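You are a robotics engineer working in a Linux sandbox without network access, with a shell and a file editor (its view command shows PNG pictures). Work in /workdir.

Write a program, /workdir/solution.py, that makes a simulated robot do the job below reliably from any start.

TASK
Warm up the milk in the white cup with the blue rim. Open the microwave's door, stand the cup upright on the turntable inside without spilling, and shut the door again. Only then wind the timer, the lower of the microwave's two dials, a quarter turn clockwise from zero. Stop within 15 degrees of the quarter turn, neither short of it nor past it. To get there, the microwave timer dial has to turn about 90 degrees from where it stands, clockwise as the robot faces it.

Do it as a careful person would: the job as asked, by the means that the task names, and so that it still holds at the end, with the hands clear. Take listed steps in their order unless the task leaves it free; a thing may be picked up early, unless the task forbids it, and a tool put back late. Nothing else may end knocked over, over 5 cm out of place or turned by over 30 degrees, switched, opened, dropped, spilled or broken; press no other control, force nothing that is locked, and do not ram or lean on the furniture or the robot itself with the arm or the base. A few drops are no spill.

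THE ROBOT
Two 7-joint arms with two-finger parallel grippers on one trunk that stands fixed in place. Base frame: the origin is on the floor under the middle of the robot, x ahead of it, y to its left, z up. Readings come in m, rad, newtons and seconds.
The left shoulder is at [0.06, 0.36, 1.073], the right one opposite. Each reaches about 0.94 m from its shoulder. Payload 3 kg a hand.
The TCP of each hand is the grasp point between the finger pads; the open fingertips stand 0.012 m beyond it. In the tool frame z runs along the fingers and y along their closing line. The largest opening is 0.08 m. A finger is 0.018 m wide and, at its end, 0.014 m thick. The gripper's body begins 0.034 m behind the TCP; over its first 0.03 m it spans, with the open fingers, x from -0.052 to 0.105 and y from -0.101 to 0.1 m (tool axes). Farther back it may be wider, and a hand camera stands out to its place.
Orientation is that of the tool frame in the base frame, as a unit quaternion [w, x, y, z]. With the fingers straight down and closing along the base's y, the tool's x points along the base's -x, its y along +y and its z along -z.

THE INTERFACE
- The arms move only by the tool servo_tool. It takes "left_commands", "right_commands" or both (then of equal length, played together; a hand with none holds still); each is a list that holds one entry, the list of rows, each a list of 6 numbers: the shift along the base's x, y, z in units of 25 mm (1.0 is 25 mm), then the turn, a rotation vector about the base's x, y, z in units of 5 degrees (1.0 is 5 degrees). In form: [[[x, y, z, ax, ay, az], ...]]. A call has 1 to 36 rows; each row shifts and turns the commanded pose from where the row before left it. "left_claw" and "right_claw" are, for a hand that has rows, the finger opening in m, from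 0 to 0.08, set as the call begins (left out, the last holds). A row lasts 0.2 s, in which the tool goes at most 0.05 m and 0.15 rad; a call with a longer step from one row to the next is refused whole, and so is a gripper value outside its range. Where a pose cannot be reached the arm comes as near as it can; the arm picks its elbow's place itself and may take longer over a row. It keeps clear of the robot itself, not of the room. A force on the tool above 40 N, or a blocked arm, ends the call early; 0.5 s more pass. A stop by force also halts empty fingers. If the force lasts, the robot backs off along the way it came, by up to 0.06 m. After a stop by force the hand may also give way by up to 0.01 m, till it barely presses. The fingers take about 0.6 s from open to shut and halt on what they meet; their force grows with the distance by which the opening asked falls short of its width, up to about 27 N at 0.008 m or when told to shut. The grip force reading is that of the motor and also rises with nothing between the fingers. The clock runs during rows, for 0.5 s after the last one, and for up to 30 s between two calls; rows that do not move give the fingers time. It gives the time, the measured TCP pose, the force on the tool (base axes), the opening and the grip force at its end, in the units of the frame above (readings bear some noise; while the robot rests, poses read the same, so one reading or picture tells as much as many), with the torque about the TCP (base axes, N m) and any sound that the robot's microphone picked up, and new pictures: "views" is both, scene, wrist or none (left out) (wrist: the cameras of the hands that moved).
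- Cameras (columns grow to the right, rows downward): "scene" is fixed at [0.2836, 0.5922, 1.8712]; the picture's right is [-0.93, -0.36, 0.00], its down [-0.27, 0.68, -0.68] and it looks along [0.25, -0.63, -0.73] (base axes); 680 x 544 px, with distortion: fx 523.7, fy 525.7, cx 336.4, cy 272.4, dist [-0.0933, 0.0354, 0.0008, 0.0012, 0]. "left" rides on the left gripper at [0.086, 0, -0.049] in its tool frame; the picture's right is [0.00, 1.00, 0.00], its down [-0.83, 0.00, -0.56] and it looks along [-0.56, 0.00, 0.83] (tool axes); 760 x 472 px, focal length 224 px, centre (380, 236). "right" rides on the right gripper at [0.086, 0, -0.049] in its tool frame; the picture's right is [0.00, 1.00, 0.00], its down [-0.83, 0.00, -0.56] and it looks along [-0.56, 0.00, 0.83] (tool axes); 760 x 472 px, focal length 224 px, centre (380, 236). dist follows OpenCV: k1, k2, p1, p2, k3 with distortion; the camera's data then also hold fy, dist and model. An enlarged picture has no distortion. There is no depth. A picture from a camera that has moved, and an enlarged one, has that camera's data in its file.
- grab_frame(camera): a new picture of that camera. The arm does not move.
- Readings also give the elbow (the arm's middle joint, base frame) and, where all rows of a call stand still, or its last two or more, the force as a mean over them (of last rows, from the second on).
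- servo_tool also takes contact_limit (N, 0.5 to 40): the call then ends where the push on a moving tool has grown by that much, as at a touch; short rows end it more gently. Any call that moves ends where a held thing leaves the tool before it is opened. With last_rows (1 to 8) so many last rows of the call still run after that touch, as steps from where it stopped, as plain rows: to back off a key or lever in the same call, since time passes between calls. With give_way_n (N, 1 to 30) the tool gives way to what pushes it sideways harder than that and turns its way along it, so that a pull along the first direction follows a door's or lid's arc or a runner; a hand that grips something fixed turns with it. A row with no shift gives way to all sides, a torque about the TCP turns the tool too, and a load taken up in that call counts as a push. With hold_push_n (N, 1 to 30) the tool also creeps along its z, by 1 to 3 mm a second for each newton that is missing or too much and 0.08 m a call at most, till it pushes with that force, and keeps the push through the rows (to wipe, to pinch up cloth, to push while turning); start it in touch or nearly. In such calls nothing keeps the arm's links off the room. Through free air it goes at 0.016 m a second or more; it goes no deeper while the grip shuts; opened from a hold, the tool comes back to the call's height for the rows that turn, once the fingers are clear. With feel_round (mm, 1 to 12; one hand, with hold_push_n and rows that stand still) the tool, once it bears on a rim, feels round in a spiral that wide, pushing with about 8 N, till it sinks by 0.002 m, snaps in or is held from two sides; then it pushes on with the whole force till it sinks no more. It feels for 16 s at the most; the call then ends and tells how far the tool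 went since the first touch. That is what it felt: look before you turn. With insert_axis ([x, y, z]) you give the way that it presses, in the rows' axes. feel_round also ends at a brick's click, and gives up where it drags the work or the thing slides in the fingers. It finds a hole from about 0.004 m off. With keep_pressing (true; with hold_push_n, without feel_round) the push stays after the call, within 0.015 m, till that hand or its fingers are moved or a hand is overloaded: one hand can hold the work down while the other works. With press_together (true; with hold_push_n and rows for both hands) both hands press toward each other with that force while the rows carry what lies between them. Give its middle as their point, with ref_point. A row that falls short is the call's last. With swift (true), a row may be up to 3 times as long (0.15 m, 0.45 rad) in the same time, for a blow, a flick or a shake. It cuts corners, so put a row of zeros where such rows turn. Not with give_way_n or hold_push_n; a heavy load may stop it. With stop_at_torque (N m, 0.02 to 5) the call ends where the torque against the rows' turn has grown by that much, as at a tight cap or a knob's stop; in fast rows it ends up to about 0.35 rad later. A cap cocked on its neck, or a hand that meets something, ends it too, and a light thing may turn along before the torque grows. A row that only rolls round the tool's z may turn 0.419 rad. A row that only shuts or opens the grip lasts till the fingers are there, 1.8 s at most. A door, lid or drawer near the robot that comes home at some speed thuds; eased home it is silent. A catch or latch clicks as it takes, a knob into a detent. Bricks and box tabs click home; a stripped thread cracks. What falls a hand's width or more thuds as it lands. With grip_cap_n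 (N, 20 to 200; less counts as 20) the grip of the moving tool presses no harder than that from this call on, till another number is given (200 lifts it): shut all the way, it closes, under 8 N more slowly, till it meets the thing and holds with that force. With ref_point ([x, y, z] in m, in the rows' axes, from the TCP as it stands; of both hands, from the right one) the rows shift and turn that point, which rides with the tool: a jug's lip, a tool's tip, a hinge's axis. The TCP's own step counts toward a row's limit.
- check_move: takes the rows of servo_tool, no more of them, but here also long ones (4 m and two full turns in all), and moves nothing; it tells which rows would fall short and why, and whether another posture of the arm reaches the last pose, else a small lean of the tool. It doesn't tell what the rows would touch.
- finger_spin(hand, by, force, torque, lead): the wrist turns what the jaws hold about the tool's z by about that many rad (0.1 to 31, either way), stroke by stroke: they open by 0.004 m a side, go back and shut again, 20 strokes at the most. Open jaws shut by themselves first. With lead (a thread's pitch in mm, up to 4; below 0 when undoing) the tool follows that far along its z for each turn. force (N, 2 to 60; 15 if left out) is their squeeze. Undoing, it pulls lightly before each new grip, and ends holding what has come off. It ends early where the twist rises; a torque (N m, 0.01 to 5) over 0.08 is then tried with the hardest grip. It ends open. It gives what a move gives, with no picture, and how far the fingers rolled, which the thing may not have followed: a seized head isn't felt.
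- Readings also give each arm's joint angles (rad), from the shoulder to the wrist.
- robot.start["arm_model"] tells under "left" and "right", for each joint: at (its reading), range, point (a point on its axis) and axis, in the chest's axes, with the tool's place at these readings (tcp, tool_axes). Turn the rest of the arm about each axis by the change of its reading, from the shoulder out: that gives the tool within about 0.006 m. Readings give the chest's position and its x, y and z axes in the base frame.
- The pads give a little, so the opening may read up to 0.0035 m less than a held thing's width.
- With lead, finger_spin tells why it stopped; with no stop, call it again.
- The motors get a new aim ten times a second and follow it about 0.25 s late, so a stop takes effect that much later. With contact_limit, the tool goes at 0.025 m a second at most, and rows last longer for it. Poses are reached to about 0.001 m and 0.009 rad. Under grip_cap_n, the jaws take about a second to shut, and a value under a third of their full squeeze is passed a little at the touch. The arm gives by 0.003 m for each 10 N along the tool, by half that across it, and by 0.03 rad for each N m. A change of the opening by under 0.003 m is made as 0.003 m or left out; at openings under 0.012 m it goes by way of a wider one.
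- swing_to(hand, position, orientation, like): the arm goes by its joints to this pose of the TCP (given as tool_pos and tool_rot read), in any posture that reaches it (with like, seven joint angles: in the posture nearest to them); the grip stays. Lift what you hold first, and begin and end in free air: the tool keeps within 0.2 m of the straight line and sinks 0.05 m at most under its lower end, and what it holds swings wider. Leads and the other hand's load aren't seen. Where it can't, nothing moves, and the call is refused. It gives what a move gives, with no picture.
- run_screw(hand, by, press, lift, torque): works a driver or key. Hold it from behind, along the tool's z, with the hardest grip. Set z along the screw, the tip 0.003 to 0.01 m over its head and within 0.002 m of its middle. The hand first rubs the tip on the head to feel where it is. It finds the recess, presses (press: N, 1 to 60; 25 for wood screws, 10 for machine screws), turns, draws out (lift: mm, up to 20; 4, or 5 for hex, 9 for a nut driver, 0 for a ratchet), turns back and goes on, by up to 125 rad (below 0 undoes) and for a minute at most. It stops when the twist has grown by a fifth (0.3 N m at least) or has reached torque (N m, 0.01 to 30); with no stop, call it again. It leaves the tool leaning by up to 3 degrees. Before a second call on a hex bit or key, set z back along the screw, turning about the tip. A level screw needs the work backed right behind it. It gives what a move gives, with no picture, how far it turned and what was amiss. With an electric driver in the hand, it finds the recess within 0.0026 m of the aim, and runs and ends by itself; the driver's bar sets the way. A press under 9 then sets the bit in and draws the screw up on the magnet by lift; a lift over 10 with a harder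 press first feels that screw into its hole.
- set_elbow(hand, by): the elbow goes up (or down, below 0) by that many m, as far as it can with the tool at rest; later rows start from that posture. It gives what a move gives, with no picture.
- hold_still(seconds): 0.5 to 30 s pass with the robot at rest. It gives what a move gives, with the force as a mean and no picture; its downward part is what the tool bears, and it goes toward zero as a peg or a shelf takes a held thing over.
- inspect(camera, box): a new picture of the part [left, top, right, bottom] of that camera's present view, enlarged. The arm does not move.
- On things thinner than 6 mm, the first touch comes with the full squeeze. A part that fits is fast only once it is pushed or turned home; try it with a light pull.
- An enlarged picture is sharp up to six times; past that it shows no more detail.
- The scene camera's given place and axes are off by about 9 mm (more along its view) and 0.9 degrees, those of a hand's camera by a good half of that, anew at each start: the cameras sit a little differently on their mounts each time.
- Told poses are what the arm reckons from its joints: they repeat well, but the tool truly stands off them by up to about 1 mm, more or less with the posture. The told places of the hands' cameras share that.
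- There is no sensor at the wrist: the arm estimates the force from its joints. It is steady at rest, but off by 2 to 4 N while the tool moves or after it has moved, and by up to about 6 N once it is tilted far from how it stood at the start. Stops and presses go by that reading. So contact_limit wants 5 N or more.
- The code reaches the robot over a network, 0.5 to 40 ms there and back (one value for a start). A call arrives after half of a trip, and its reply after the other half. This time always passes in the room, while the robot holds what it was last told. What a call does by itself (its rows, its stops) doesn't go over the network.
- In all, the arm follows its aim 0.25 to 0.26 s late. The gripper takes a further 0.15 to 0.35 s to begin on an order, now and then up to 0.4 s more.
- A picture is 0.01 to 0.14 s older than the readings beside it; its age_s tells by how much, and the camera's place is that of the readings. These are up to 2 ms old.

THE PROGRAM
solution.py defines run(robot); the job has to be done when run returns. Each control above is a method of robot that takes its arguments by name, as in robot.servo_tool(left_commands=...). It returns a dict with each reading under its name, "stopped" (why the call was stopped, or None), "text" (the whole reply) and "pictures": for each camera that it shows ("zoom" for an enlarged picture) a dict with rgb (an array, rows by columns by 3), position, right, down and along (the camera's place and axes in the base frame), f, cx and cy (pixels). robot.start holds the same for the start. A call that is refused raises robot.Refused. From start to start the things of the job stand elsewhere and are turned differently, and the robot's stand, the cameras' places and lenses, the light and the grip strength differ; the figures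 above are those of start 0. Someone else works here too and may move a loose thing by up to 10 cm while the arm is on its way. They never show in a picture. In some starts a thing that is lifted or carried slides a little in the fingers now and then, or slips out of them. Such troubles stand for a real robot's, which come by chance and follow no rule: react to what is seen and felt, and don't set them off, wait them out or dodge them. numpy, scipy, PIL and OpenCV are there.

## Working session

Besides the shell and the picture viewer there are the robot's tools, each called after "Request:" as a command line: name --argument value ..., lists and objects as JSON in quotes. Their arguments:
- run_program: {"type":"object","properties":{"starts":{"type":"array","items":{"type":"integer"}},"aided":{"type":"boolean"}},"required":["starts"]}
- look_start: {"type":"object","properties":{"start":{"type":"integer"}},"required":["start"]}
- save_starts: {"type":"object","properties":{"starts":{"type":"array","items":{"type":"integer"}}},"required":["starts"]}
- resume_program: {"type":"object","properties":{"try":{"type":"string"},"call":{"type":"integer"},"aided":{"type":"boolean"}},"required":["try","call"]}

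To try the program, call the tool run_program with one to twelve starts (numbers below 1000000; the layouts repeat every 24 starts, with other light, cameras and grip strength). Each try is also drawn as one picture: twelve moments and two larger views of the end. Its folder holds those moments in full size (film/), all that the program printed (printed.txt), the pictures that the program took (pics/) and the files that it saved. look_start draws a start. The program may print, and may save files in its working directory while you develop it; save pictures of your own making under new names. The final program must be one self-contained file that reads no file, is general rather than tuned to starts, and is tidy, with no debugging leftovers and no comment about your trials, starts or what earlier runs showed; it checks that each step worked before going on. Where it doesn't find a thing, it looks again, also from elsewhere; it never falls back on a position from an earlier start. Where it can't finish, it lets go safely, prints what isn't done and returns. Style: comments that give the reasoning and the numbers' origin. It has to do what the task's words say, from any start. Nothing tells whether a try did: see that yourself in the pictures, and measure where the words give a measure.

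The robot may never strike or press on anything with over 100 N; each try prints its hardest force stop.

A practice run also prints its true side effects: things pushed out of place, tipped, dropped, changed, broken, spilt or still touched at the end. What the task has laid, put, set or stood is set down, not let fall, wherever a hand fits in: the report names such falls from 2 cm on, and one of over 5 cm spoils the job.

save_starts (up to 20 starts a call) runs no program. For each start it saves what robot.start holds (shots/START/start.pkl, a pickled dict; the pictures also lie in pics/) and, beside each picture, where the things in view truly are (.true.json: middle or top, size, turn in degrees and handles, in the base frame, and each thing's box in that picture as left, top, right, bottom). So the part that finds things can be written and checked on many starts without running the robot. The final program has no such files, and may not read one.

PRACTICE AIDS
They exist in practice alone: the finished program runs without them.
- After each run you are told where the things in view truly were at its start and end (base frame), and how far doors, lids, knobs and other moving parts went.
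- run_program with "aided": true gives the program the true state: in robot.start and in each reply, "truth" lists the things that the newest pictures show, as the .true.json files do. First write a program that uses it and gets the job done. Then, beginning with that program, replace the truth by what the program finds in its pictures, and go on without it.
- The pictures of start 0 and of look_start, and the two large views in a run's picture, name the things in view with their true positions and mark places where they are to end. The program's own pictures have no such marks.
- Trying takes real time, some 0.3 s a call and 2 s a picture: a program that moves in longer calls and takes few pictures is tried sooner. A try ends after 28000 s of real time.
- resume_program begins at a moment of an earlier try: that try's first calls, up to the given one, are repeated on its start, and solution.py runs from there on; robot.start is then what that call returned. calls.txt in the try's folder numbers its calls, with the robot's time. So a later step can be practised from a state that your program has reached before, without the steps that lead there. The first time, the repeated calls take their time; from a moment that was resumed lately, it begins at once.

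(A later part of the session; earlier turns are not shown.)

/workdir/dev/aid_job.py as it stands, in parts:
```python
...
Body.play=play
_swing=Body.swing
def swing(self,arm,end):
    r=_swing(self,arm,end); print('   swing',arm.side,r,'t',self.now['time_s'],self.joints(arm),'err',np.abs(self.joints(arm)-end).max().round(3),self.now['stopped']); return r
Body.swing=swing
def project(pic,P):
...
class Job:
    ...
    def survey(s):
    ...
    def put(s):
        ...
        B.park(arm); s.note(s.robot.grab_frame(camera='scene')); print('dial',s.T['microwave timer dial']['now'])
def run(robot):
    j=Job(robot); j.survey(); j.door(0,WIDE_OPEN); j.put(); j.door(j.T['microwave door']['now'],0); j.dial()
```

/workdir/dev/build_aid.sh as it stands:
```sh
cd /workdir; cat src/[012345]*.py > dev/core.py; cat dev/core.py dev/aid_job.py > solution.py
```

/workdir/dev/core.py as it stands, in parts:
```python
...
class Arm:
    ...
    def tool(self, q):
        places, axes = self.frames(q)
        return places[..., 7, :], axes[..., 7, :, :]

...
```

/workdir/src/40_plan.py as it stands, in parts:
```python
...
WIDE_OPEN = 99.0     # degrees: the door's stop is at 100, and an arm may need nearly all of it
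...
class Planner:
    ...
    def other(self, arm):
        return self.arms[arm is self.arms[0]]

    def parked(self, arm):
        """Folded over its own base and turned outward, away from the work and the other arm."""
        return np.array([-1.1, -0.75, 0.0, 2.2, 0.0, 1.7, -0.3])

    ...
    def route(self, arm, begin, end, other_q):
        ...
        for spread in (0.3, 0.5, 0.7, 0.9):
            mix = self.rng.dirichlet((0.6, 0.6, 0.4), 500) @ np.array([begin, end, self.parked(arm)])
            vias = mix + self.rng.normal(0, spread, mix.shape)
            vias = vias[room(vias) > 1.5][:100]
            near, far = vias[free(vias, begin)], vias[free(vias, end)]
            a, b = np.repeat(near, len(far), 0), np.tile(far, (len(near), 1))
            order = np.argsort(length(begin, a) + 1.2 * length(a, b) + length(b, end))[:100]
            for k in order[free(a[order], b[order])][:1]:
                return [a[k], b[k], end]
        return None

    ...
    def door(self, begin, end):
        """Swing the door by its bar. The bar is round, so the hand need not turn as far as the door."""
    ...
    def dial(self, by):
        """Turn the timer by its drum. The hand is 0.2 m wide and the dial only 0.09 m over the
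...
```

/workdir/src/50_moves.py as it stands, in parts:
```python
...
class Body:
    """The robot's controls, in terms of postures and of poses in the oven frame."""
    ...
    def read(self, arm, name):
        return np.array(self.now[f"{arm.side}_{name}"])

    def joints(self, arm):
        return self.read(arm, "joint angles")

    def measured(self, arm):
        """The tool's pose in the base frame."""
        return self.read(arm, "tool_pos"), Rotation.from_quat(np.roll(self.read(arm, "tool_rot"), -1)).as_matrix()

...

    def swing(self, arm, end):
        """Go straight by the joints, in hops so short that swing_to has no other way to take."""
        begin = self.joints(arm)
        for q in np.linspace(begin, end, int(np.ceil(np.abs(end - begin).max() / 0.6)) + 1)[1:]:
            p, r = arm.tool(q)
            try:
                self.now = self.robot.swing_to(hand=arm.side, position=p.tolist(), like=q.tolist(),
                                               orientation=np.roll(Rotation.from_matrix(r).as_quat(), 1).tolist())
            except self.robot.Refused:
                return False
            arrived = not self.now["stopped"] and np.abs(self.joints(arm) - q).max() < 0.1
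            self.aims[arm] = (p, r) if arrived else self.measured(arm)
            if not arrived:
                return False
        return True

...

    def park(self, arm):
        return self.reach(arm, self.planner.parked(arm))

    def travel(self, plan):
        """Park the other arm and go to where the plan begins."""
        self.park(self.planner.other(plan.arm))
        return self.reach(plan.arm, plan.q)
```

Request:
run_program --starts '[0]' --aided true

```text
start 0: the program ran to its end; ended at 246 s after 155 calls; force stops 0; side effects: none; picture: runs/008_start0/film.png
truly, at the start (base frame, m): microwave door middle [0.706, 0.046, 1.001], turned to 0.0 degrees (shut 0.0, open 100.0); coffee cup middle [0.762, -0.054, 1.16], turned -172.0 degrees; microwave timer dial middle [0.678, -0.184, 0.957], turned to 0.0 degrees (shut 0.0, open 300.0); microwave power dial middle [0.678, -0.184, 1.054], turned to 180.0 degrees (shut 0.0, open 180.0)
truly, at the end (base frame, m): microwave door middle [0.706, 0.046, 1.001], turned to -0.0 degrees (shut 0.0, open 100.0); coffee cup middle [0.878, 0.051, 0.942], turned 62.0 degrees; microwave timer dial middle [0.678, -0.184, 0.957], turned to 81.8 degrees (shut 0.0, open 300.0)
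truly, parts that move: microwave door turns from 0 (shut) to 100 (open) degrees: 0 at the start, 0 to 98.9 on the way, -0 at the end; microwave timer dial turns from 0 (shut) to 300 (open) degrees: 0 at the start, 0 to 86.3 on the way, 81.8 at the end; microwave power dial turns from 0 (shut) to 180 (open) degrees: 180 at the start, 180 to 180 on the way, 180 at the end; fennel drawer slides from 0 (shut) to 117 (open) mm: 0 at the start, 0 to 0 on the way, 0 at the end; pepper drawer slides from 0 (shut) to 117 (open) mm: 0 at the start, 0 to 0 on the way, 0 at the end; ginger drawer slides from 0 (shut) to 117 (open) mm: 0 at the start, 0 to 0 on the way, 0 at the end; caraway drawer slides from 0 (shut) to 117 (open) mm: 0 at the start, 0 to 0 on the way, 0 at the end; paprika drawer slides from 0 (shut) to 117 (open) mm: 0 at the start, 0 to 0 on the way, 0 at the end
F [1.7, -0.8, -0.4] T [0.03, 0.21, 0.06] gap 0.08 0.1 stop None []
door now -0.0
dial left 1.399999976158142 0.0 -22.5
   swing right True t 195.6 [-1.08  -0.752 -0.009  2.201 -0.01   1.698 -0.291] err 0.02 None
   swing left True t 198.8 [ 0.59   0.677  0.824  1.333 -1.627  1.419  0.091] err 0.059 None
   swing left True t 199.5 [ 0.59   0.677  0.824  1.333 -1.627  1.417  0.094] err 0.059 None
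   swing left True t 200.9 [ 0.681  0.764  0.356  1.681 -2.201  1.323 -0.34 ] err 0.034 None
   play 6 t 203.0 left [0.6029, -0.184, 0.9572] F [6.5, -0.9, -0.3] T [-0.07, -0.04, 0.18] gap 0.056 0.0 stop None []
   play 2 t 204.0 left [0.6029, -0.184, 0.9572] F [6.5, -0.9, -0.4] T [-0.06, -0.06, 0.18] gap 0.056 0.1 stop None []
   play 7 t 205.9 left [0.6728, -0.1838, 0.9567] F [2.2, -1.2, -0.4] T [-0.13, 0.04, 0.29] gap 0.056 0.1 stop None []
   play 6 t 208.0 left [0.673, -0.1837, 0.9569] F [2.4, -1.0, -0.4] T [-0.13, 0.01, 0.26] gap 0.0389 27.6 stop None []
gap 0.0389
   play 21 t 212.7 left [0.673, -0.1835, 0.957] F [1.7, 2.8, -1.4] T [-0.11, -0.11, 0.21] gap 0.0389 27.2 stop None []
True
   play 6 t 215.2 left [0.6729, -0.1835, 0.957] F [4.0, -0.6, -1.4] T [-0.1, -0.03, 0.18] gap 0.0558 0.0 stop None []
   play 7 t 217.1 left [0.6027, -0.1842, 0.957] F [5.1, -1.8, -0.9] T [-0.16, 0.03, 0.25] gap 0.0558 0.0 stop None []
dial 43.9
   play 13 t 220.3 left [0.6031, -0.1844, 0.9566] F [5.5, -0.7, -1.8] T [-0.06, -0.05, 0.29] gap 0.0558 0.0 stop None []
   play 7 t 222.2 left [0.6731, -0.1832, 0.9568] F [4.2, -1.9, -0.5] T [-0.19, 0.04, 0.32] gap 0.0558 0.1 stop None []
   play 6 t 224.3 left [0.6735, -0.1839, 0.9566] F [4.9, -1.2, -1.1] T [-0.17, 0.08, 0.27] gap 0.0389 27.2 stop None []
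gap 0.0389
   play 21 t 229.0 left [0.6735, -0.1834, 0.9567] F [5.7, -0.8, 0.0] T [-0.15, 0.12, 0.27] gap 0.0389 27.0 stop None []
True
   play 6 t 231.1 left [0.6724, -0.1837, 0.9566] F [2.6, -1.4, -0.7] T [-0.01, 0.08, 0.26] gap 0.0558 0.0 stop None []
   play 7 t 233.0 left [0.6034, -0.1841, 0.9578] F [3.8, -0.7, -0.4] T [-0.04, -0.04, 0.14] gap 0.0558 0.1 stop None []
dial 85.4
   play 13 t 236.1 left [0.6027, -0.1836, 0.9571] F [3.4, -1.7, -0.7] T [-0.09, -0.04, 0.29] gap 0.0558 0.0 stop None []
   swing left True t 237.9 [ 0.857  0.532  0.318  1.471 -2.072  0.998  0.04 ] err 0.015 None
   swing left True t 238.6 [ 0.857  0.534  0.316  1.473 -2.079  1.004  0.044] err 0.017 None
   swing left True t 246.0 [-1.063 -0.752 -0.019  2.203 -0.014  1.698 -0.274] err 0.037 None
dial 81.8
```

```bash
cd /workdir; cut -c1-190 runs/008_start0/printed.txt | head -150; ls runs/008_start0
```

```text
   swing right True t 5.0 [-1.063 -0.75  -0.024  2.199 -0.012  1.703 -0.286] err 0.037 None
look [  0.3  -15.    30.     0.     0.33]
   swing right True t 6.5 [-1.063 -0.749 -0.023  2.197 -0.014  1.702 -0.279] err 0.037 None
   swing left True t 13.5 [ 0.222 -0.326  0.414  2.496 -2.433  0.508 -0.449] err 0.015 None
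look [ 0.3  30.    5.   60.   -0.15]
   swing right True t 14.3 [-1.063 -0.75  -0.023  2.201 -0.014  1.7   -0.278] err 0.037 None
   swing left True t 17.3 [ 0.84   0.431  0.333  2.192 -1.862  1.658 -1.606] err 0.007 None
   swing left True t 24.9 [-1.059 -0.75  -0.023  2.199 -0.017  1.7   -0.279] err 0.041 None
look [ 0.3  0.  30.   0.   0.3]
   swing left True t 25.6 [-1.059 -0.75  -0.023  2.199 -0.017  1.7   -0.279] err 0.041 None
   swing right True t 31.8 [ 0.571 -0.173  0.293  2.416 -1.883  0.89  -0.827] err 0.017 None
look [  0.3  -50.     5.   -60.    -0.15]
   swing left True t 32.7 [-1.059 -0.75  -0.024  2.199 -0.017  1.7   -0.279] err 0.041 None
   swing right True t 36.5 [ 0.745  0.84   0.565  1.621 -1.826  2.026 -1.843] err 0.063 None
door left 1.1229115724563599 [ 68.    180.      1.074] 0.0 0.0
   swing right True t 39.7 [ 0.501  0.435  0.307  2.093 -1.279  2.08  -1.114] err 0.014 None
   swing right True t 40.4 [ 0.501  0.436  0.307  2.093 -1.279  2.08  -1.114] err 0.014 None
   swing right True t 45.2 [-1.065 -0.752 -0.021  2.201 -0.012  1.698 -0.278] err 0.035 None
   swing left True t 51.7 [ 0.604  0.38   0.162  1.449 -0.363  1.059  0.885] err 0.013 None
   play 6 t 54.8 left [0.6248, -0.099, 1.1483] F [1.5, 0.5, -1.0] T [-0.06, 0.15, 0.09] gap 0.04 0.0 stop None []
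   play 8 t 56.9 left [0.655, -0.0984, 1.0736] F [0.8, -1.3, 0.1] T [0.06, 0.07, 0.25] gap 0.04 0.1 stop None []
   play 6 t 59.2 left [0.6553, -0.099, 1.074] F [-0.3, -1.7, 0.6] T [0.12, 0.14, 0.06] gap 0.012 26.9 stop None []
gap 0.012
   play 36 t 66.9 left [0.3847, 0.3039, 1.0736] F [-3.0, -1.1, 0.0] T [0.0, -0.26, 0.05] gap 0.012 27.2 stop None []
True
   play 6 t 69.0 left [0.3847, 0.3038, 1.0736] F [-2.4, -1.0, 0.1] T [0.05, -0.19, 0.17] gap 0.04 0.1 stop None []
   play 5 t 70.5 left [0.3892, 0.3339, 1.1482] F [0.3, -0.4, 0.5] T [-0.04, 0.19, 0.06] gap 0.04 0.0 stop None []
   play 6 t 72.7 left [0.3893, 0.3339, 1.1481] F [0.3, -0.4, 0.4] T [-0.04, 0.2, 0.04] gap 0.08 0.0 stop None []
door now 98.9
stage right [ 0.0858 -0.2698  1.13  ] -172.0 1.536468267440796 [ 52.    180.      0.053   0.   ] -40.0 [ 0.085 -0.181  1.13 ] 50
   swing left True t 79.4 [-1.058 -0.75  -0.028  2.199 -0.012  1.7   -0.281] err 0.042 None
   swing right True t 84.7 [ 0.106 -0.058  0.016  1.791 -0.101  1.168  0.436] err 0.033 None
   swing right True t 86.2 [ 0.106 -0.056  0.017  1.789 -0.101  1.168  0.44 ] err 0.033 None
   swing right True t 89.7 [ 0.773  0.621 -0.253  0.915 -0.489  1.431  1.306] err 0.007 None
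   play 4 t 91.8 right [0.7493, -0.0282, 1.2139] F [0.8, 0.8, 0.5] T [0.09, 0.15, -0.25] gap 0.08 0.0 stop None []
   play 6 t 93.5 right [0.7784, -0.052, 1.1829] F [1.3, 0.4, 1.1] T [0.23, 0.13, -0.22] gap 0.08 0.1 stop None []
   play 6 t 95.6 right [0.7783, -0.0519, 1.1829] F [-0.1, 0.4, 1.5] T [0.37, -0.01, -0.13] gap 0.067 26.7 stop None []
gap 0.067
   play 2 t 96.7 right [0.7776, -0.0519, 1.1883] F [3.0, 0.3, -2.3] T [0.18, 0.06, -0.27] gap 0.067 26.9 stop None []
True
   play 2 t 97.6 right [0.7777, -0.0518, 1.1881] F [1.7, 0.9, -3.0] T [0.12, -0.16, -0.26] gap 0.067 26.5 stop None []
True
   play 21 t 102.3 right [0.7765, -0.0059, 1.1886] F [2.5, 0.7, -0.9] T [0.17, 0.11, -0.15] gap 0.067 27.4 stop None []
   play 20 t 106.8 right [0.7771, 0.0369, 1.1879] F [0.3, -2.1, -1.4] T [0.28, -0.1, -0.15] gap 0.067 27.2 stop None []
True
   cup (array([ 0.0841, -0.1811,  1.135 ]), np.float64(-83.0)) 0 aim [ 0.085 -0.181  1.135]
   play 11 t 109.1 right [0.7767, 0.0371, 1.1828] F [-0.1, 0.6, 2.3] T [0.07, 0.08, -0.16] gap 0.067 27.1 stop stopped in row 9 (right hand): the force on the tool changed by as much as was 
down False
   play 6 t 111.2 right [0.7767, 0.0371, 1.1829] F [-0.2, 0.4, 2.4] T [0.06, 0.04, -0.15] gap 0.08 0.1 stop None []
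   play 8 t 113.3 right [0.7378, -0.0099, 1.2338] F [0.9, 0.5, -1.1] T [0.3, -0.04, -0.08] gap 0.08 0.1 stop None []
carry right [ 0.0841 -0.1811  1.13  ] -83.0 1.152012506669218 [18.      0.      0.046   0.0065] -22.5 [ 0.18  -0.181  0.912] -10.0
   swing left True t 114.8 [-1.054 -0.75  -0.028  2.199 -0.016  1.7   -0.283] err 0.046 None
   swing right True t 119.6 [ 0.15   0.298  1.321  1.346 -1.496  1.346 -1.342] err 0.019 None
   swing right True t 120.3 [ 0.15   0.298  1.321  1.347 -1.496  1.346 -1.339] err 0.019 None
   swing right True t 121.7 [ 0.037  0.717  1.1    1.475 -1.908  1.499 -1.356] err 0.076 None
   play 4 t 123.0 right [0.7261, 0.0578, 1.1796] F [1.4, 4.0, -0.1] T [0.04, -0.03, -0.65] gap 0.08 0.0 stop None []
   play 5 t 124.5 right [0.7699, 0.0399, 1.1764] F [2.4, 1.5, -0.4] T [0.19, -0.02, -0.35] gap 0.08 0.0 stop None []
   play 6 t 126.6 right [0.7699, 0.0396, 1.1765] F [3.2, 2.3, -0.3] T [0.18, 0.02, -0.48] gap 0.0666 27.3 stop None []
gap 0.0666
   play 2 t 127.6 right [0.7703, 0.0393, 1.1815] F [4.2, -0.2, -3.6] T [0.23, -0.12, -0.32] gap 0.0666 27.3 stop None []
True
   play 2 t 128.5 right [0.768, 0.0396, 1.182] F [4.3, 3.1, -1.5] T [0.21, 0.11, -0.5] gap 0.0666 26.6 stop None []
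True
   play 13 t 131.6 right [0.626, 0.0397, 1.1906] F [3.6, 1.7, -1.3] T [0.23, 0.11, -0.5] gap 0.0666 26.9 stop None []
True
   cup (array([-0.0599, -0.1801,  1.144 ]), np.float64(-83.0)) 0 aim [-0.06   -0.1811  1.145 ]
   play 16 t 135.3 right [0.6258, 0.0364, 1.1909] F [3.3, 1.5, -1.8] T [0.18, 0.02, -0.29] gap 0.0666 26.4 stop None []
True
   play 20 t 139.8 right [0.6261, 0.0363, 0.9657] F [3.3, 3.1, -1.3] T [0.09, 0.17, -0.37] gap 0.0666 26.9 stop None []
True
   cup (array([-0.0603, -0.1797,  0.919 ]), np.float64(-50.0)) 0 aim [-0.06  -0.181  0.92 ]
   play 17 t 143.7 right [0.8163, 0.0477, 0.9658] F [2.8, 2.9, -1.5] T [0.18, -0.09, -0.41] gap 0.0666 27.6 stop None []
True
   play 6 t 145.6 right [0.8654, 0.0391, 0.9657] F [4.1, 3.7, -3.6] T [0.07, -0.06, -0.57] gap 0.0666 26.7 stop None []
True
   cup (array([ 0.1795, -0.179 ,  0.919 ]), np.float64(-70.0)) 0 aim [ 0.18  -0.181  0.92 ]
   play 15 t 148.7 right [0.8656, 0.0388, 0.9586] F [4.2, 2.3, -1.2] T [0.02, -0.12, -0.44] gap 0.0666 27.0 stop stopped in row 13 (right hand): the force on the tool changed by as much as w
down False
   play 6 t 150.6 right [0.8656, 0.0388, 0.9586] F [4.0, 2.2, -1.7] T [0.0, -0.13, -0.43] gap 0.0795 0.1 stop None []
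   play 6 t 152.3 right [0.8163, 0.0464, 0.9654] F [3.0, 3.2, -0.9] T [0.19, -0.08, -0.46] gap 0.0795 0.0 stop None []
   play 17 t 156.3 right [0.6254, 0.0355, 0.9659] F [2.9, 2.6, -0.7] T [0.27, -0.07, -0.32] gap 0.0795 0.1 stop None []
   cup (array([ 0.1795, -0.179 ,  0.912 ]), np.float64(-70.0)) 0
   play 12 t 159.2 right [0.6256, 0.0356, 1.1905] F [3.8, 2.8, -1.1] T [0.18, -0.07, -0.33] gap 0.0795 0.0 stop None []
door left 1.1229115724563599 [ 68.    180.      1.074] 0.0 0.0
   swing right True t 164.4 [-0.855 -0.463  0.581  2.171 -0.712  1.126 -0.808] err 0.005 None
   swing right True t 165.9 [-0.855 -0.464  0.579  2.175 -0.712  1.124 -0.81 ] err 0.003 None
   swing right True t 168.4 [-1.082 -0.754 -0.01   2.204 -0.009  1.696 -0.29 ] err 0.018 None
   swing left True t 172.6 [ 0.209 -0.716 -0.267  2.525  0.208  1.374 -1.77 ] err 0.01 None
   play 6 t 174.7 left [0.3887, 0.3332, 1.1483] F [0.6, 0.4, 0.3] T [-0.11, 0.27, 0.07] gap 0.04 0.0 stop None []
   play 8 t 176.8 left [0.3844, 0.3034, 1.0736] F [-0.6, 0.1, 1.0] T [-0.11, 0.1, 0.14] gap 0.04 0.0 stop None []
   play 6 t 178.9 left [0.3844, 0.3034, 1.0737] F [-0.6, 0.1, 1.0] T [-0.08, 0.16, 0.13] gap 0.012 26.9 stop None []
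gap 0.012
   play 35 t 186.5 left [0.6333, -0.0955, 1.0738] F [0.3, -2.3, 0.5] T [0.09, 0.19, 0.25] gap 0.012 26.9 stop None []
True
   play 10 t 189.0 left [0.6554, -0.0988, 1.0737] F [-1.4, -1.9, -0.8] T [0.16, -0.13, 0.17] gap 0.012 26.9 stop None ['heard: click']
True
   play 6 t 191.1 left [0.6566, -0.0985, 1.0738] F [0.8, -1.0, -0.3] T [0.05, 0.06, 0.2] gap 0.04 0.0 stop None []
   play 5 t 192.6 left [0.6261, -0.0986, 1.1482] F [1.6, -0.8, -0.3] T [0.02, 0.23, 0.06] gap 0.04 0.1 stop None []
   play 6 t 194.7 left [0.6261, -0.0986, 1.1482] F [1.7, -0.8, -0.4] T [0.03, 0.21, 0.06] gap 0.08 0.1 stop None []
door now -0.0
dial left 1.399999976158142 0.0 -22.5
   swing right True t 195.6 [-1.08  -0.752 -0.009  2.201 -0.01   1.698 -0.291] err 0.02 None
   swing left True t 198.8 [ 0.59   0.677  0.824  1.333 -1.627  1.419  0.091] err 0.059 None
   swing left True t 199.5 [ 0.59   0.677  0.824  1.333 -1.627  1.417  0.094] err 0.059 None
   swing left True t 200.9 [ 0.681  0.764  0.356  1.681 -2.201  1.323 -0.34 ] err 0.034 None
   play 6 t 203.0 left [0.6029, -0.184, 0.9572] F [6.5, -0.9, -0.3] T [-0.07, -0.04, 0.18] gap 0.056 0.0 stop None []
   play 2 t 204.0 left [0.6029, -0.184, 0.9572] F [6.5, -0.9, -0.4] T [-0.06, -0.06, 0.18] gap 0.056 0.1 stop None []
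   play 7 t 205.9 left [0.6728, -0.1838, 0.9567] F [2.2, -1.2, -0.4] T [-0.13, 0.04, 0.29] gap 0.056 0.1 stop None []
   play 6 t 208.0 left [0.673, -0.1837, 0.9569] F [2.4, -1.0, -0.4] T [-0.13, 0.01, 0.26] gap 0.0389 27.6 stop None []
gap 0.0389
   play 21 t 212.7 left [0.673, -0.1835, 0.957] F [1.7, 2.8, -1.4] T [-0.11, -0.11, 0.21] gap 0.0389 27.2 stop None []
True
   play 6 t 215.2 left [0.6729, -0.1835, 0.957] F [4.0, -0.6, -1.4] T [-0.1, -0.03, 0.18] gap 0.0558 0.0 stop None []
   play 7 t 217.1 left [0.6027, -0.1842, 0.957] F [5.1, -1.8, -0.9] T [-0.16, 0.03, 0.25] gap 0.0558 0.0 stop None []
dial 43.9
   play 13 t 220.3 left [0.6031, -0.1844, 0.9566] F [5.5, -0.7, -1.8] T [-0.06, -0.05, 0.29] gap 0.0558 0.0 stop None []
   play 7 t 222.2 left [0.6731, -0.1832, 0.9568] F [4.2, -1.9, -0.5] T [-0.19, 0.04, 0.32] gap 0.0558 0.1 stop None []
   play 6 t 224.3 left [0.6735, -0.1839, 0.9566] F [4.9, -1.2, -1.1] T [-0.17, 0.08, 0.27] gap 0.0389 27.2 stop None []
gap 0.0389
   play 21 t 229.0 left [0.6735, -0.1834, 0.9567] F [5.7, -0.8, 0.0] T [-0.15, 0.12, 0.27] gap 0.0389 27.0 stop None []
True
   play 6 t 231.1 left [0.6724, -0.1837, 0.9566] F [2.6, -1.4, -0.7] T [-0.01, 0.08, 0.26] gap 0.0558 0.0 stop None []
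   play 7 t 233.0 left [0.6034, -0.1841, 0.9578] F [3.8, -0.7, -0.4] T [-0.04, -0.04, 0.14] gap 0.0558 0.1 stop None []
dial 85.4
   play 13 t 236.1 left [0.6027, -0.1836, 0.9571] F [3.4, -1.7, -0.7] T [-0.09, -0.04, 0.29] gap 0.0558 0.0 stop None []
   swing left True t 237.9 [ 0.857  0.532  0.318  1.471 -2.072  0.998  0.04 ] err 0.015 None
   swing left True t 238.6 [ 0.857  0.534  0.316  1.473 -2.079  1.004  0.044] err 0.017 None
   swing left True t 246.0 [-1.063 -0.752 -0.019  2.203 -0.014  1.698 -0.274] err 0.037 None
dial 81.8
01_oven.pkl
02_oven.pkl
03_oven.pkl
04_cup.pkl
05_oven.pkl
06_oven.pkl
07_cup.pkl
08_oven.pkl
09_bar.pkl
10_bar.pkl
11_pre.pkl
12_near.pkl
13_at.pkl
14_held.pkl
15_carried.pkl
16_pre.pkl
17_pre.pkl
18_near.pkl
19_at.pkl
20_held.pkl
21_carried.pkl
22_carried.pkl
23_carried.pkl
24_placed.pkl
25_placed.pkl
26_bar.pkl
27_bar.pkl
28_dial.pkl
29_dialw.pkl
30_dial.pkl
31_dial.pkl
32_dial.pkl
calls.txt
film
film.png
pics
printed.txt
solution.py
start.pkl
```

View /workdir/runs/008_start0/film.png

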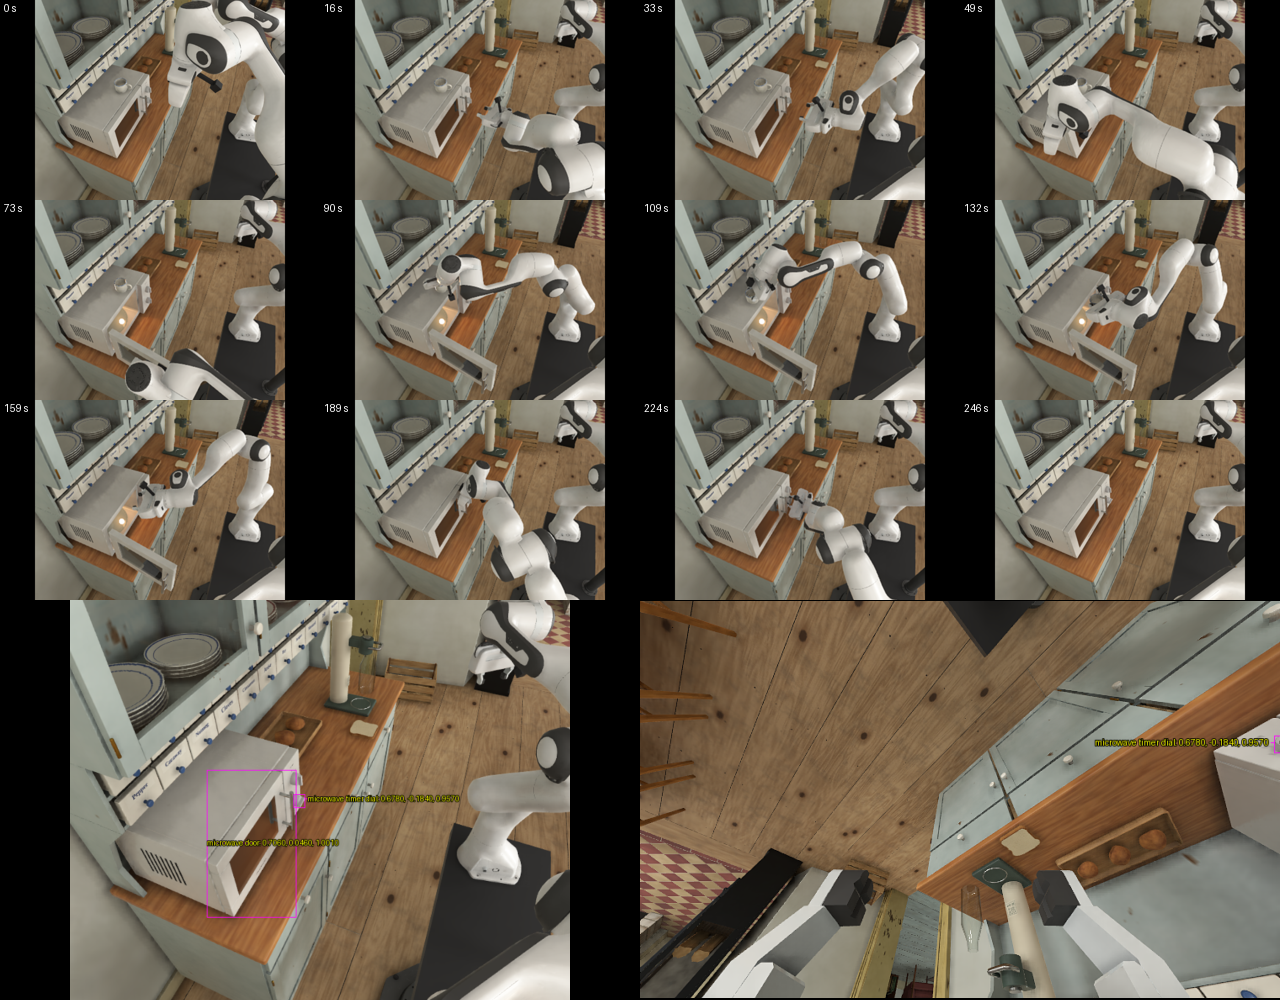

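```bash
cd /workdir
python - <<'EOF'
s=open('/workdir/src/50_moves.py').read()
i=s.index('    def swing('); j=s.index('    def park(')
s=s[:i]+'''    def hop(self, arm, q):
        """One short swing. The robot settles up to 0.08 rad from the posture that it is given,
        and always to the same side, so a second try leans the other way."""
        p, r = arm.tool(q)
        like = q
        for _ in range(2):
            try:
                self.now = self.robot.swing_to(hand=arm.side, position=p.tolist(), like=like.tolist(),
                                               orientation=np.roll(Rotation.from_matrix(r).as_quat(), 1).tolist())
            except self.robot.Refused:
                return False
            self.aims[arm] = self.measured(arm) if self.now["stopped"] else (p, r)
            miss = q - self.joints(arm)
            if self.now["stopped"] or not 0.045 < np.abs(miss).max() < 0.2:
                break
            like = np.clip(q + miss, arm.low, arm.high)
        return not self.now["stopped"] and np.abs(miss).max() < 0.12

    def reach(self, arm, end):
        """Go to a posture through free air, by another route if the robot turns one down. The
        hops are so short that swing_to has no other way to take than the straight one."""
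        for _ in range(4):
            route = self.planner.route(arm, self.joints(arm), end, self.joints(self.planner.other(arm)))
            legs = zip([self.joints(arm)] + route, route)
            hops = [q for a, b in legs for q in np.linspace(a, b, int(np.ceil(np.abs(b - a).max() / 0.7)) + 1)[1:]]
            if route and all(self.hop(arm, q) for q in hops):
                return True
        return False

    def park(self, arm):
        goal = self.planner.parked(arm)
        return np.abs(self.joints(arm) - goal).max() < 0.1 or self.reach(arm, goal)

'''+s[s.index('    def travel('):]
open('/workdir/src/50_moves.py','w').write(s)
s=open('/workdir/src/40_plan.py').read()
s=s.replace("                return [a[k], b[k], end]\n        return None","                return [a[k], b[k], end]\n        return []")
open('/workdir/src/40_plan.py','w').write(s)
s=open('/workdir/dev/aid_job.py').read()
s=s.replace('''_swing=Body.swing
def swing(self,arm,end):
    r=_swing(self,arm,end); print('   swing',''','''_hop=Body.hop
def hop(self,arm,end):
    r=_hop(self,arm,end)
    if not r or np.abs(self.joints(arm)-end).max()>.045: print('   HOP',arm.side,r,self.joints(arm),end,self.now['stopped'])
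    return r
Body.hop=hop
_swing=Body.reach
def swing(self,arm,end):
    r=_swing(self,arm,end); print('   reach',''').replace('Body.swing=swing','Body.reach=swing')
s=s.replace("def run(robot):\n    j=Job(robot); j.survey(); j.door(0,WIDE_OPEN); j.put(); j.door(j.T['microwave door']['now'],0); j.dial()","def run(robot):\n    import io,contextlib,traceback\n    with open('log.txt','w') as f, contextlib.redirect_stdout(f):\n        try:\n            j=Job(robot); j.survey(); j.door(0,WIDE_OPEN); j.put(); j.door(j.T['microwave door']['now'],0); j.dial(); e=''\n        except Exception: e=traceback.format_exc(); print(e)\n    print(e[-400:])")
open('/workdir/dev/aid_job.py','w').write(s)
EOF
sh dev/build_aid.sh
```

```text
(no output)
```

Request:
run_program --starts '[1,2,3,9,11,16]' --aided true

```text
start 1: the program ran to its end; ended at 279 s after 184 calls; force stops 0; side effects: none; picture: runs/009_start1/film.png
truly, at the start (base frame, m): microwave door middle [0.749, 0.108, 1.001], turned to 0.0 degrees (shut 0.0, open 100.0); coffee cup middle [0.806, 0.176, 1.16], turned -94.0 degrees; microwave timer dial middle [0.892, -0.074, 0.957], turned to 0.0 degrees (shut 0.0, open 300.0)
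truly, at the end (base frame, m): microwave door middle [0.749, 0.108, 1.001], turned to 0.0 degrees (shut 0.0, open 100.0); coffee cup middle [0.905, 0.167, 0.942], turned -154.0 degrees; microwave timer dial middle [0.892, -0.074, 0.957], turned to 81.9 degrees (shut 0.0, open 300.0); hand brush middle [0.424, 0.721, 0.924], turned -135.0 degrees
truly, parts that move: microwave door turns from 0 (shut) to 100 (open) degrees: 0 at the start, 0 to 98.8 on the way, 0 at the end; microwave timer dial turns from 0 (shut) to 300 (open) degrees: 0 at the start, 0 to 85.9 on the way, 81.9 at the end; microwave power dial turns from 0 (shut) to 180 (open) degrees: 180 at the start, 180 to 180 on the way, 180 at the end; caraway drawer slides from 0 (shut) to 117 (open) mm: 0 at the start, 0 to 0 on the way, 0 at the end; ginger drawer slides from 0 (shut) to 117 (open) mm: 0 at the start, 0 to 0 on the way, 0 at the end; pepper drawer slides from 0 (shut) to 117 (open) mm: 0 at the start, 0 to 0 on the way, 0 at the end; fennel drawer slides from 0 (shut) to 117 (open) mm: 0 at the start, 0 to 0 on the way, 0 at the end; nutmeg drawer slides from 0 (shut) to 117 (open) mm: 0 at the start, 0 to 0 on the way, 0 at the end

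start 2: the program ran to its end; ended at 209 s after 128 calls; force stops 0; side effects: none; picture: runs/009_start2/film.png
truly, at the start (base frame, m): microwave door middle [0.706, 0.246, 1.001], turned to 0.0 degrees (shut 0.0, open 100.0); coffee cup middle [0.819, 0.069, 1.16], turned 81.0 degrees; microwave timer dial middle [0.678, 0.016, 0.957], turned to 0.0 degrees (shut 0.0, open 300.0); microwave power dial middle [0.678, 0.016, 1.054], turned to 180.0 degrees (shut 0.0, open 180.0)
truly, at the end (base frame, m): microwave door middle [0.706, 0.246, 1.001], turned to -0.0 degrees (shut 0.0, open 100.0); coffee cup middle [0.895, 0.205, 0.942], turned -145.0 degrees; microwave timer dial middle [0.678, 0.016, 0.957], turned to 82.0 degrees (shut 0.0, open 300.0)
truly, parts that move: microwave door turns from 0 (shut) to 100 (open) degrees: 0 at the start, 0 to 98.9 on the way, -0 at the end; microwave timer dial turns from 0 (shut) to 300 (open) degrees: 0 at the start, 0 to 86.8 on the way, 82 at the end; microwave power dial turns from 0 (shut) to 180 (open) degrees: 180 at the start, 180 to 180 on the way, 180 at the end; mace drawer slides from 0 (shut) to 117 (open) mm: 0 at the start, 0 to 0 on the way, 0 at the end; bay drawer slides from 0 (shut) to 117 (open) mm: 0 at the start, 0 to 0 on the way, 0 at the end; soda maker head slides from 0 (shut) to 36 (open) mm: 0.6 at the start, 0.6 to 0.6 on the way, 0.6 at the end; ginger drawer slides from 0 (shut) to 117 (open) mm: 0 at the start, 0 to 0 on the way, 0 at the end; fennel drawer slides from 0 (shut) to 117 (open) mm: 0 at the start, 0 to 0 on the way, 0 at the end

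start 3: the program ran to its end; ended at 198 s after 122 calls; force stops 0; side effects: none; picture: runs/009_start3/film.png
truly, at the start (base frame, m): microwave door middle [0.806, -0.254, 1.001], turned to 0.0 degrees (shut 0.0, open 100.0); coffee cup middle [0.909, -0.294, 1.16], turned -98.0 degrees; microwave timer dial middle [0.778, -0.484, 0.957], turned to 0.0 degrees (shut 0.0, open 300.0)
truly, at the end (base frame, m): microwave door middle [0.806, -0.254, 1.001], turned to -0.0 degrees (shut 0.0, open 100.0); coffee cup middle [0.987, -0.259, 0.942], turned 7.0 degrees; microwave timer dial middle [0.778, -0.484, 0.957], turned to 82.6 degrees (shut 0.0, open 300.0)
truly, parts that move: microwave door turns from 0 (shut) to 100 (open) degrees: 0 at the start, 0 to 98.9 on the way, -0 at the end; microwave timer dial turns from 0 (shut) to 300 (open) degrees: 0 at the start, 0 to 86.8 on the way, 82.6 at the end; microwave power dial turns from 0 (shut) to 180 (open) degrees: 180 at the start, 180 to 180 on the way, 180 at the end; caraway drawer slides from 0 (shut) to 117 (open) mm: 0 at the start, 0 to 0 on the way, 0 at the end; pepper drawer slides from 0 (shut) to 117 (open) mm: 0 at the start, 0 to 0 on the way, 0 at the end; ginger drawer slides from 0 (shut) to 117 (open) mm: 0 at the start, 0 to 0 on the way, 0 at the end; microwave turntable turns from 0 (shut) to 90 (open) degrees: 0 at the start, 0 to 870.6 on the way, 870.6 at the end; dresser left drawer slides from 0 (shut) to 328 (open) mm: 0 at the start, 0 to 0 on the way, 0 at the end

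start 9: the program ran to its end; ended at 13 s after 11 calls; force stops 0; side effects: none; picture: runs/009_start9/film.png
truly, at the start (base frame, m): microwave door middle [0.706, -0.054, 1.001], turned to 0.0 degrees (shut 0.0, open 100.0); coffee cup middle [0.869, -0.294, 1.16], turned 79.0 degrees; microwave timer dial middle [0.678, -0.284, 0.957], turned to 0.0 degrees (shut 0.0, open 300.0)
truly, at the end (base frame, m): microwave door middle [0.706, -0.054, 1.001], turned to 0.0 degrees (shut 0.0, open 100.0); coffee cup middle [0.869, -0.294, 1.16], turned 79.0 degrees; microwave timer dial middle [0.678, -0.284, 0.957], turned to 0.0 degrees (shut 0.0, open 300.0); microwave power dial middle [0.678, -0.284, 1.054], turned to 180.0 degrees (shut 0.0, open 180.0); nutmeg drawer middle [0.933, -0.153, 1.245], slid to 0.0 (shut 0.0, open 0.117); caraway drawer middle [0.933, -0.031, 1.245], slid to 0.0 (shut 0.0, open 0.117); spice tin lid middle [0.938, -0.153, 1.255], turned -90.0 degrees; microwave turntable middle [0.872, -0.062, 0.908], turned to 0.0 degrees (shut 0.0, open 90.0)
truly, parts that move: microwave door turns from 0 (shut) to 100 (open) degrees: 0 at the start, 0 to 0 on the way, 0 at the end; microwave timer dial turns from 0 (shut) to 300 (open) degrees: 0 at the start, 0 to 0 on the way, 0 at the end; microwave power dial turns from 0 (shut) to 180 (open) degrees: 180 at the start, 180 to 180 on the way, 180 at the end; caraway drawer slides from 0 (shut) to 117 (open) mm: 0 at the start, 0 to 0 on the way, 0 at the end; ginger drawer slides from 0 (shut) to 117 (open) mm: 0 at the start, 0 to 0 on the way, 0 at the end; pepper drawer slides from 0 (shut) to 117 (open) mm: 0 at the start, 0 to 0 on the way, 0 at the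 end; fennel drawer slides from 0 (shut) to 117 (open) mm: 0 at the start, 0 to 0 on the way, 0 at the end; nutmeg drawer slides from 0 (shut) to 117 (open) mm: 0 at the start, 0 to 0 on the way, 0 at the end
=Job(robot); j.survey(); j.door(0,WIDE_OPEN); j.put(); j.door(j.T['microwave door']['now'],0); j.dial(); e=''
                  ~~~~~~~~^^
  File "solution.py", line 830, in survey
    p=P.look(arm,B.joints(arm),np.array([.03,-.22,1.07]),v); print('look',p.view); assert B.travel(p)
                                                                                          ~~~~~~~~^^^
AssertionError

start 11: the program ran to its end; ended at 212 s after 122 calls; force stops 0; side effects: none; picture: runs/009_start11/film.png
truly, at the start (base frame, m): microwave door middle [0.806, 0.346, 1.001], turned to 0.0 degrees (shut 0.0, open 100.0); coffee cup middle [0.862, 0.362, 1.16], turned 75.0 degrees; microwave timer dial middle [0.778, 0.116, 0.957], turned to 0.0 degrees (shut 0.0, open 300.0)
truly, at the end (base frame, m): microwave door middle [0.806, 0.346, 1.001], turned to -0.0 degrees (shut 0.0, open 100.0); coffee cup middle [0.956, 0.341, 0.942], turned 162.0 degrees; microwave timer dial middle [0.778, 0.116, 0.957], turned to 82.2 degrees (shut 0.0, open 300.0)
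truly, parts that move: microwave door turns from 0 (shut) to 100 (open) degrees: 0 at the start, 0 to 99.1 on the way, -0 at the end; microwave timer dial turns from 0 (shut) to 300 (open) degrees: 0 at the start, 0 to 86.4 on the way, 82.2 at the end; soda maker gas button slides from 0 (shut) to 4 (open) mm: -0 at the start, -0 to -0 on the way, -0 at the end; microwave power dial turns from 0 (shut) to 180 (open) degrees: 180 at the start, 180 to 180 on the way, 180 at the end; paprika drawer slides from 0 (shut) to 117 (open) mm: 0 at the start, 0 to 0 on the way, 0 at the end; nutmeg drawer slides from 0 (shut) to 117 (open) mm: 0 at the start, 0 to 0 on the way, 0 at the end; ginger drawer slides from 0 (shut) to 117 (open) mm: 0 at the start, 0 to 0 on the way, 0 at the end; allspice drawer slides from 0 (shut) to 117 (open) mm: 0 at the start, 0 to 0 on the way, 0 at the end

start 16: the program ran to its end; ended at 127 s after 89 calls; force stops 0; side effects: none; picture: runs/009_start16/film.png
truly, at the start (base frame, m): microwave door middle [0.749, 0.249, 1.001], turned to 0.0 degrees (shut 0.0, open 100.0); coffee cup middle [0.774, 0.392, 1.16], turned 125.0 degrees; microwave timer dial middle [0.892, 0.067, 0.957], turned to 0.0 degrees (shut 0.0, open 300.0); fennel drawer middle [0.808, 0.512, 1.34], slid to 0.0 (shut 0.0, open 0.117); pepper drawer middle [0.808, 0.512, 1.245], slid to 0.0 (shut 0.0, open 0.117); dinner plate middle [0.869, 0.472, 1.428], turned -137.0 degrees; dinner plate middle [0.868, 0.472, 1.437], turned -136.0 degrees; dinner plate middle [0.869, 0.472, 1.446], turned -136.0 degrees; dinner plate middle [0.869, 0.473, 1.455], turned -134.0 degrees; dinner plate middle [0.868, 0.472, 1.464], turned -134.0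 degrees
truly, at the end (base frame, m): microwave door middle [0.487, 0.249, 1.001], turned to 99.1 degrees (shut 0.0, open 100.0); coffee cup middle [0.839, 0.279, 1.16], turned 75.0 degrees; microwave plate top [0.873, 0.36, 0.912], turned -45.0 degrees; microwave timer dial middle [0.892, 0.067, 0.957], turned to 0.0 degrees (shut 0.0, open 300.0); microwave power dial middle [0.892, 0.067, 1.054], turned to 180.0 degrees (shut 0.0, open 180.0); nutmeg drawer middle [0.98, 0.34, 1.245], slid to 0.0 (shut 0.0, open 0.117); caraway drawer middle [0.894, 0.426, 1.245], slid to 0.0 (shut 0.0, open 0.117); paprika drawer middle [0.98, 0.34, 1.34], slid to 0.0 (shut 0.0, open 0.117); cloves drawer middle [1.066, 0.253, 1.245], slid to 0.0 (shut 0.0, open 0.117); ginger drawer middle [0.894, 0.426, 1.34], slid to 0.0 (shut 0.0, open 0.117); allspice drawer middle [1.066, 0.253, 1.34], slid to 0.0 (shut 0.0, open 0.117); pepper drawer middle [0.808, 0.512, 1.245], slid to 0.0 (shut 0.0, open 0.117); microwave turntable middle [0.873, 0.36, 0.908], turned to 0.0 degrees (shut 0.0, open 90.0); cake plate middle [1.014, 0.3, 1.428], turned -133.0 degrees; cake plate middle [1.014, 0.298, 1.437], turned -135.0 degrees; fennel drawer middle [0.808, 0.512, 1.34], slid to 0.0 (shut 0.0, open 0.117)
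truly, parts that move: microwave door turns from 0 (shut) to 100 (open) degrees: 0 at the start, 0 to 99.1 on the way, 99.1 at the end; microwave timer dial turns from 0 (shut) to 300 (open) degrees: 0 at the start, 0 to 0 on the way, 0 at the end; fennel drawer slides from 0 (shut) to 117 (open) mm: 0 at the start, 0 to 0 on the way, 0 at the end; pepper drawer slides from 0 (shut) to 117 (open) mm: 0 at the start, 0 to 0 on the way, 0 at the end; caraway drawer slides from 0 (shut) to 117 (open) mm: 0 at the start, 0 to 0 on the way, 0 at the end; ginger drawer slides from 0 (shut) to 117 (open) mm: 0 at the start, 0 to 0 on the way, 0 at the end; nutmeg drawer slides from 0 (shut) to 117 (open) mm: 0 at the start, 0 to 0 on the way, 0 at the end; paprika drawer slides from 0 (shut) to 117 (open) mm: 0 at the start, 0 to 0 on the way, 0 at the end
Traceback (most recent call last):
  File "solution.py", line 887, in run
    j=Job(robot); j.survey(); j.door(0,WIDE_OPEN); j.put(); j.door(j.T['microwave door']['now'],0); j.dial(); e=''
                                                   ~~~~~^^
  File "solution.py", line 853, in put
    assert B.travel(p); s.shot(arm,'pre')
           ~~~~~~~~^^^
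AssertionError
```

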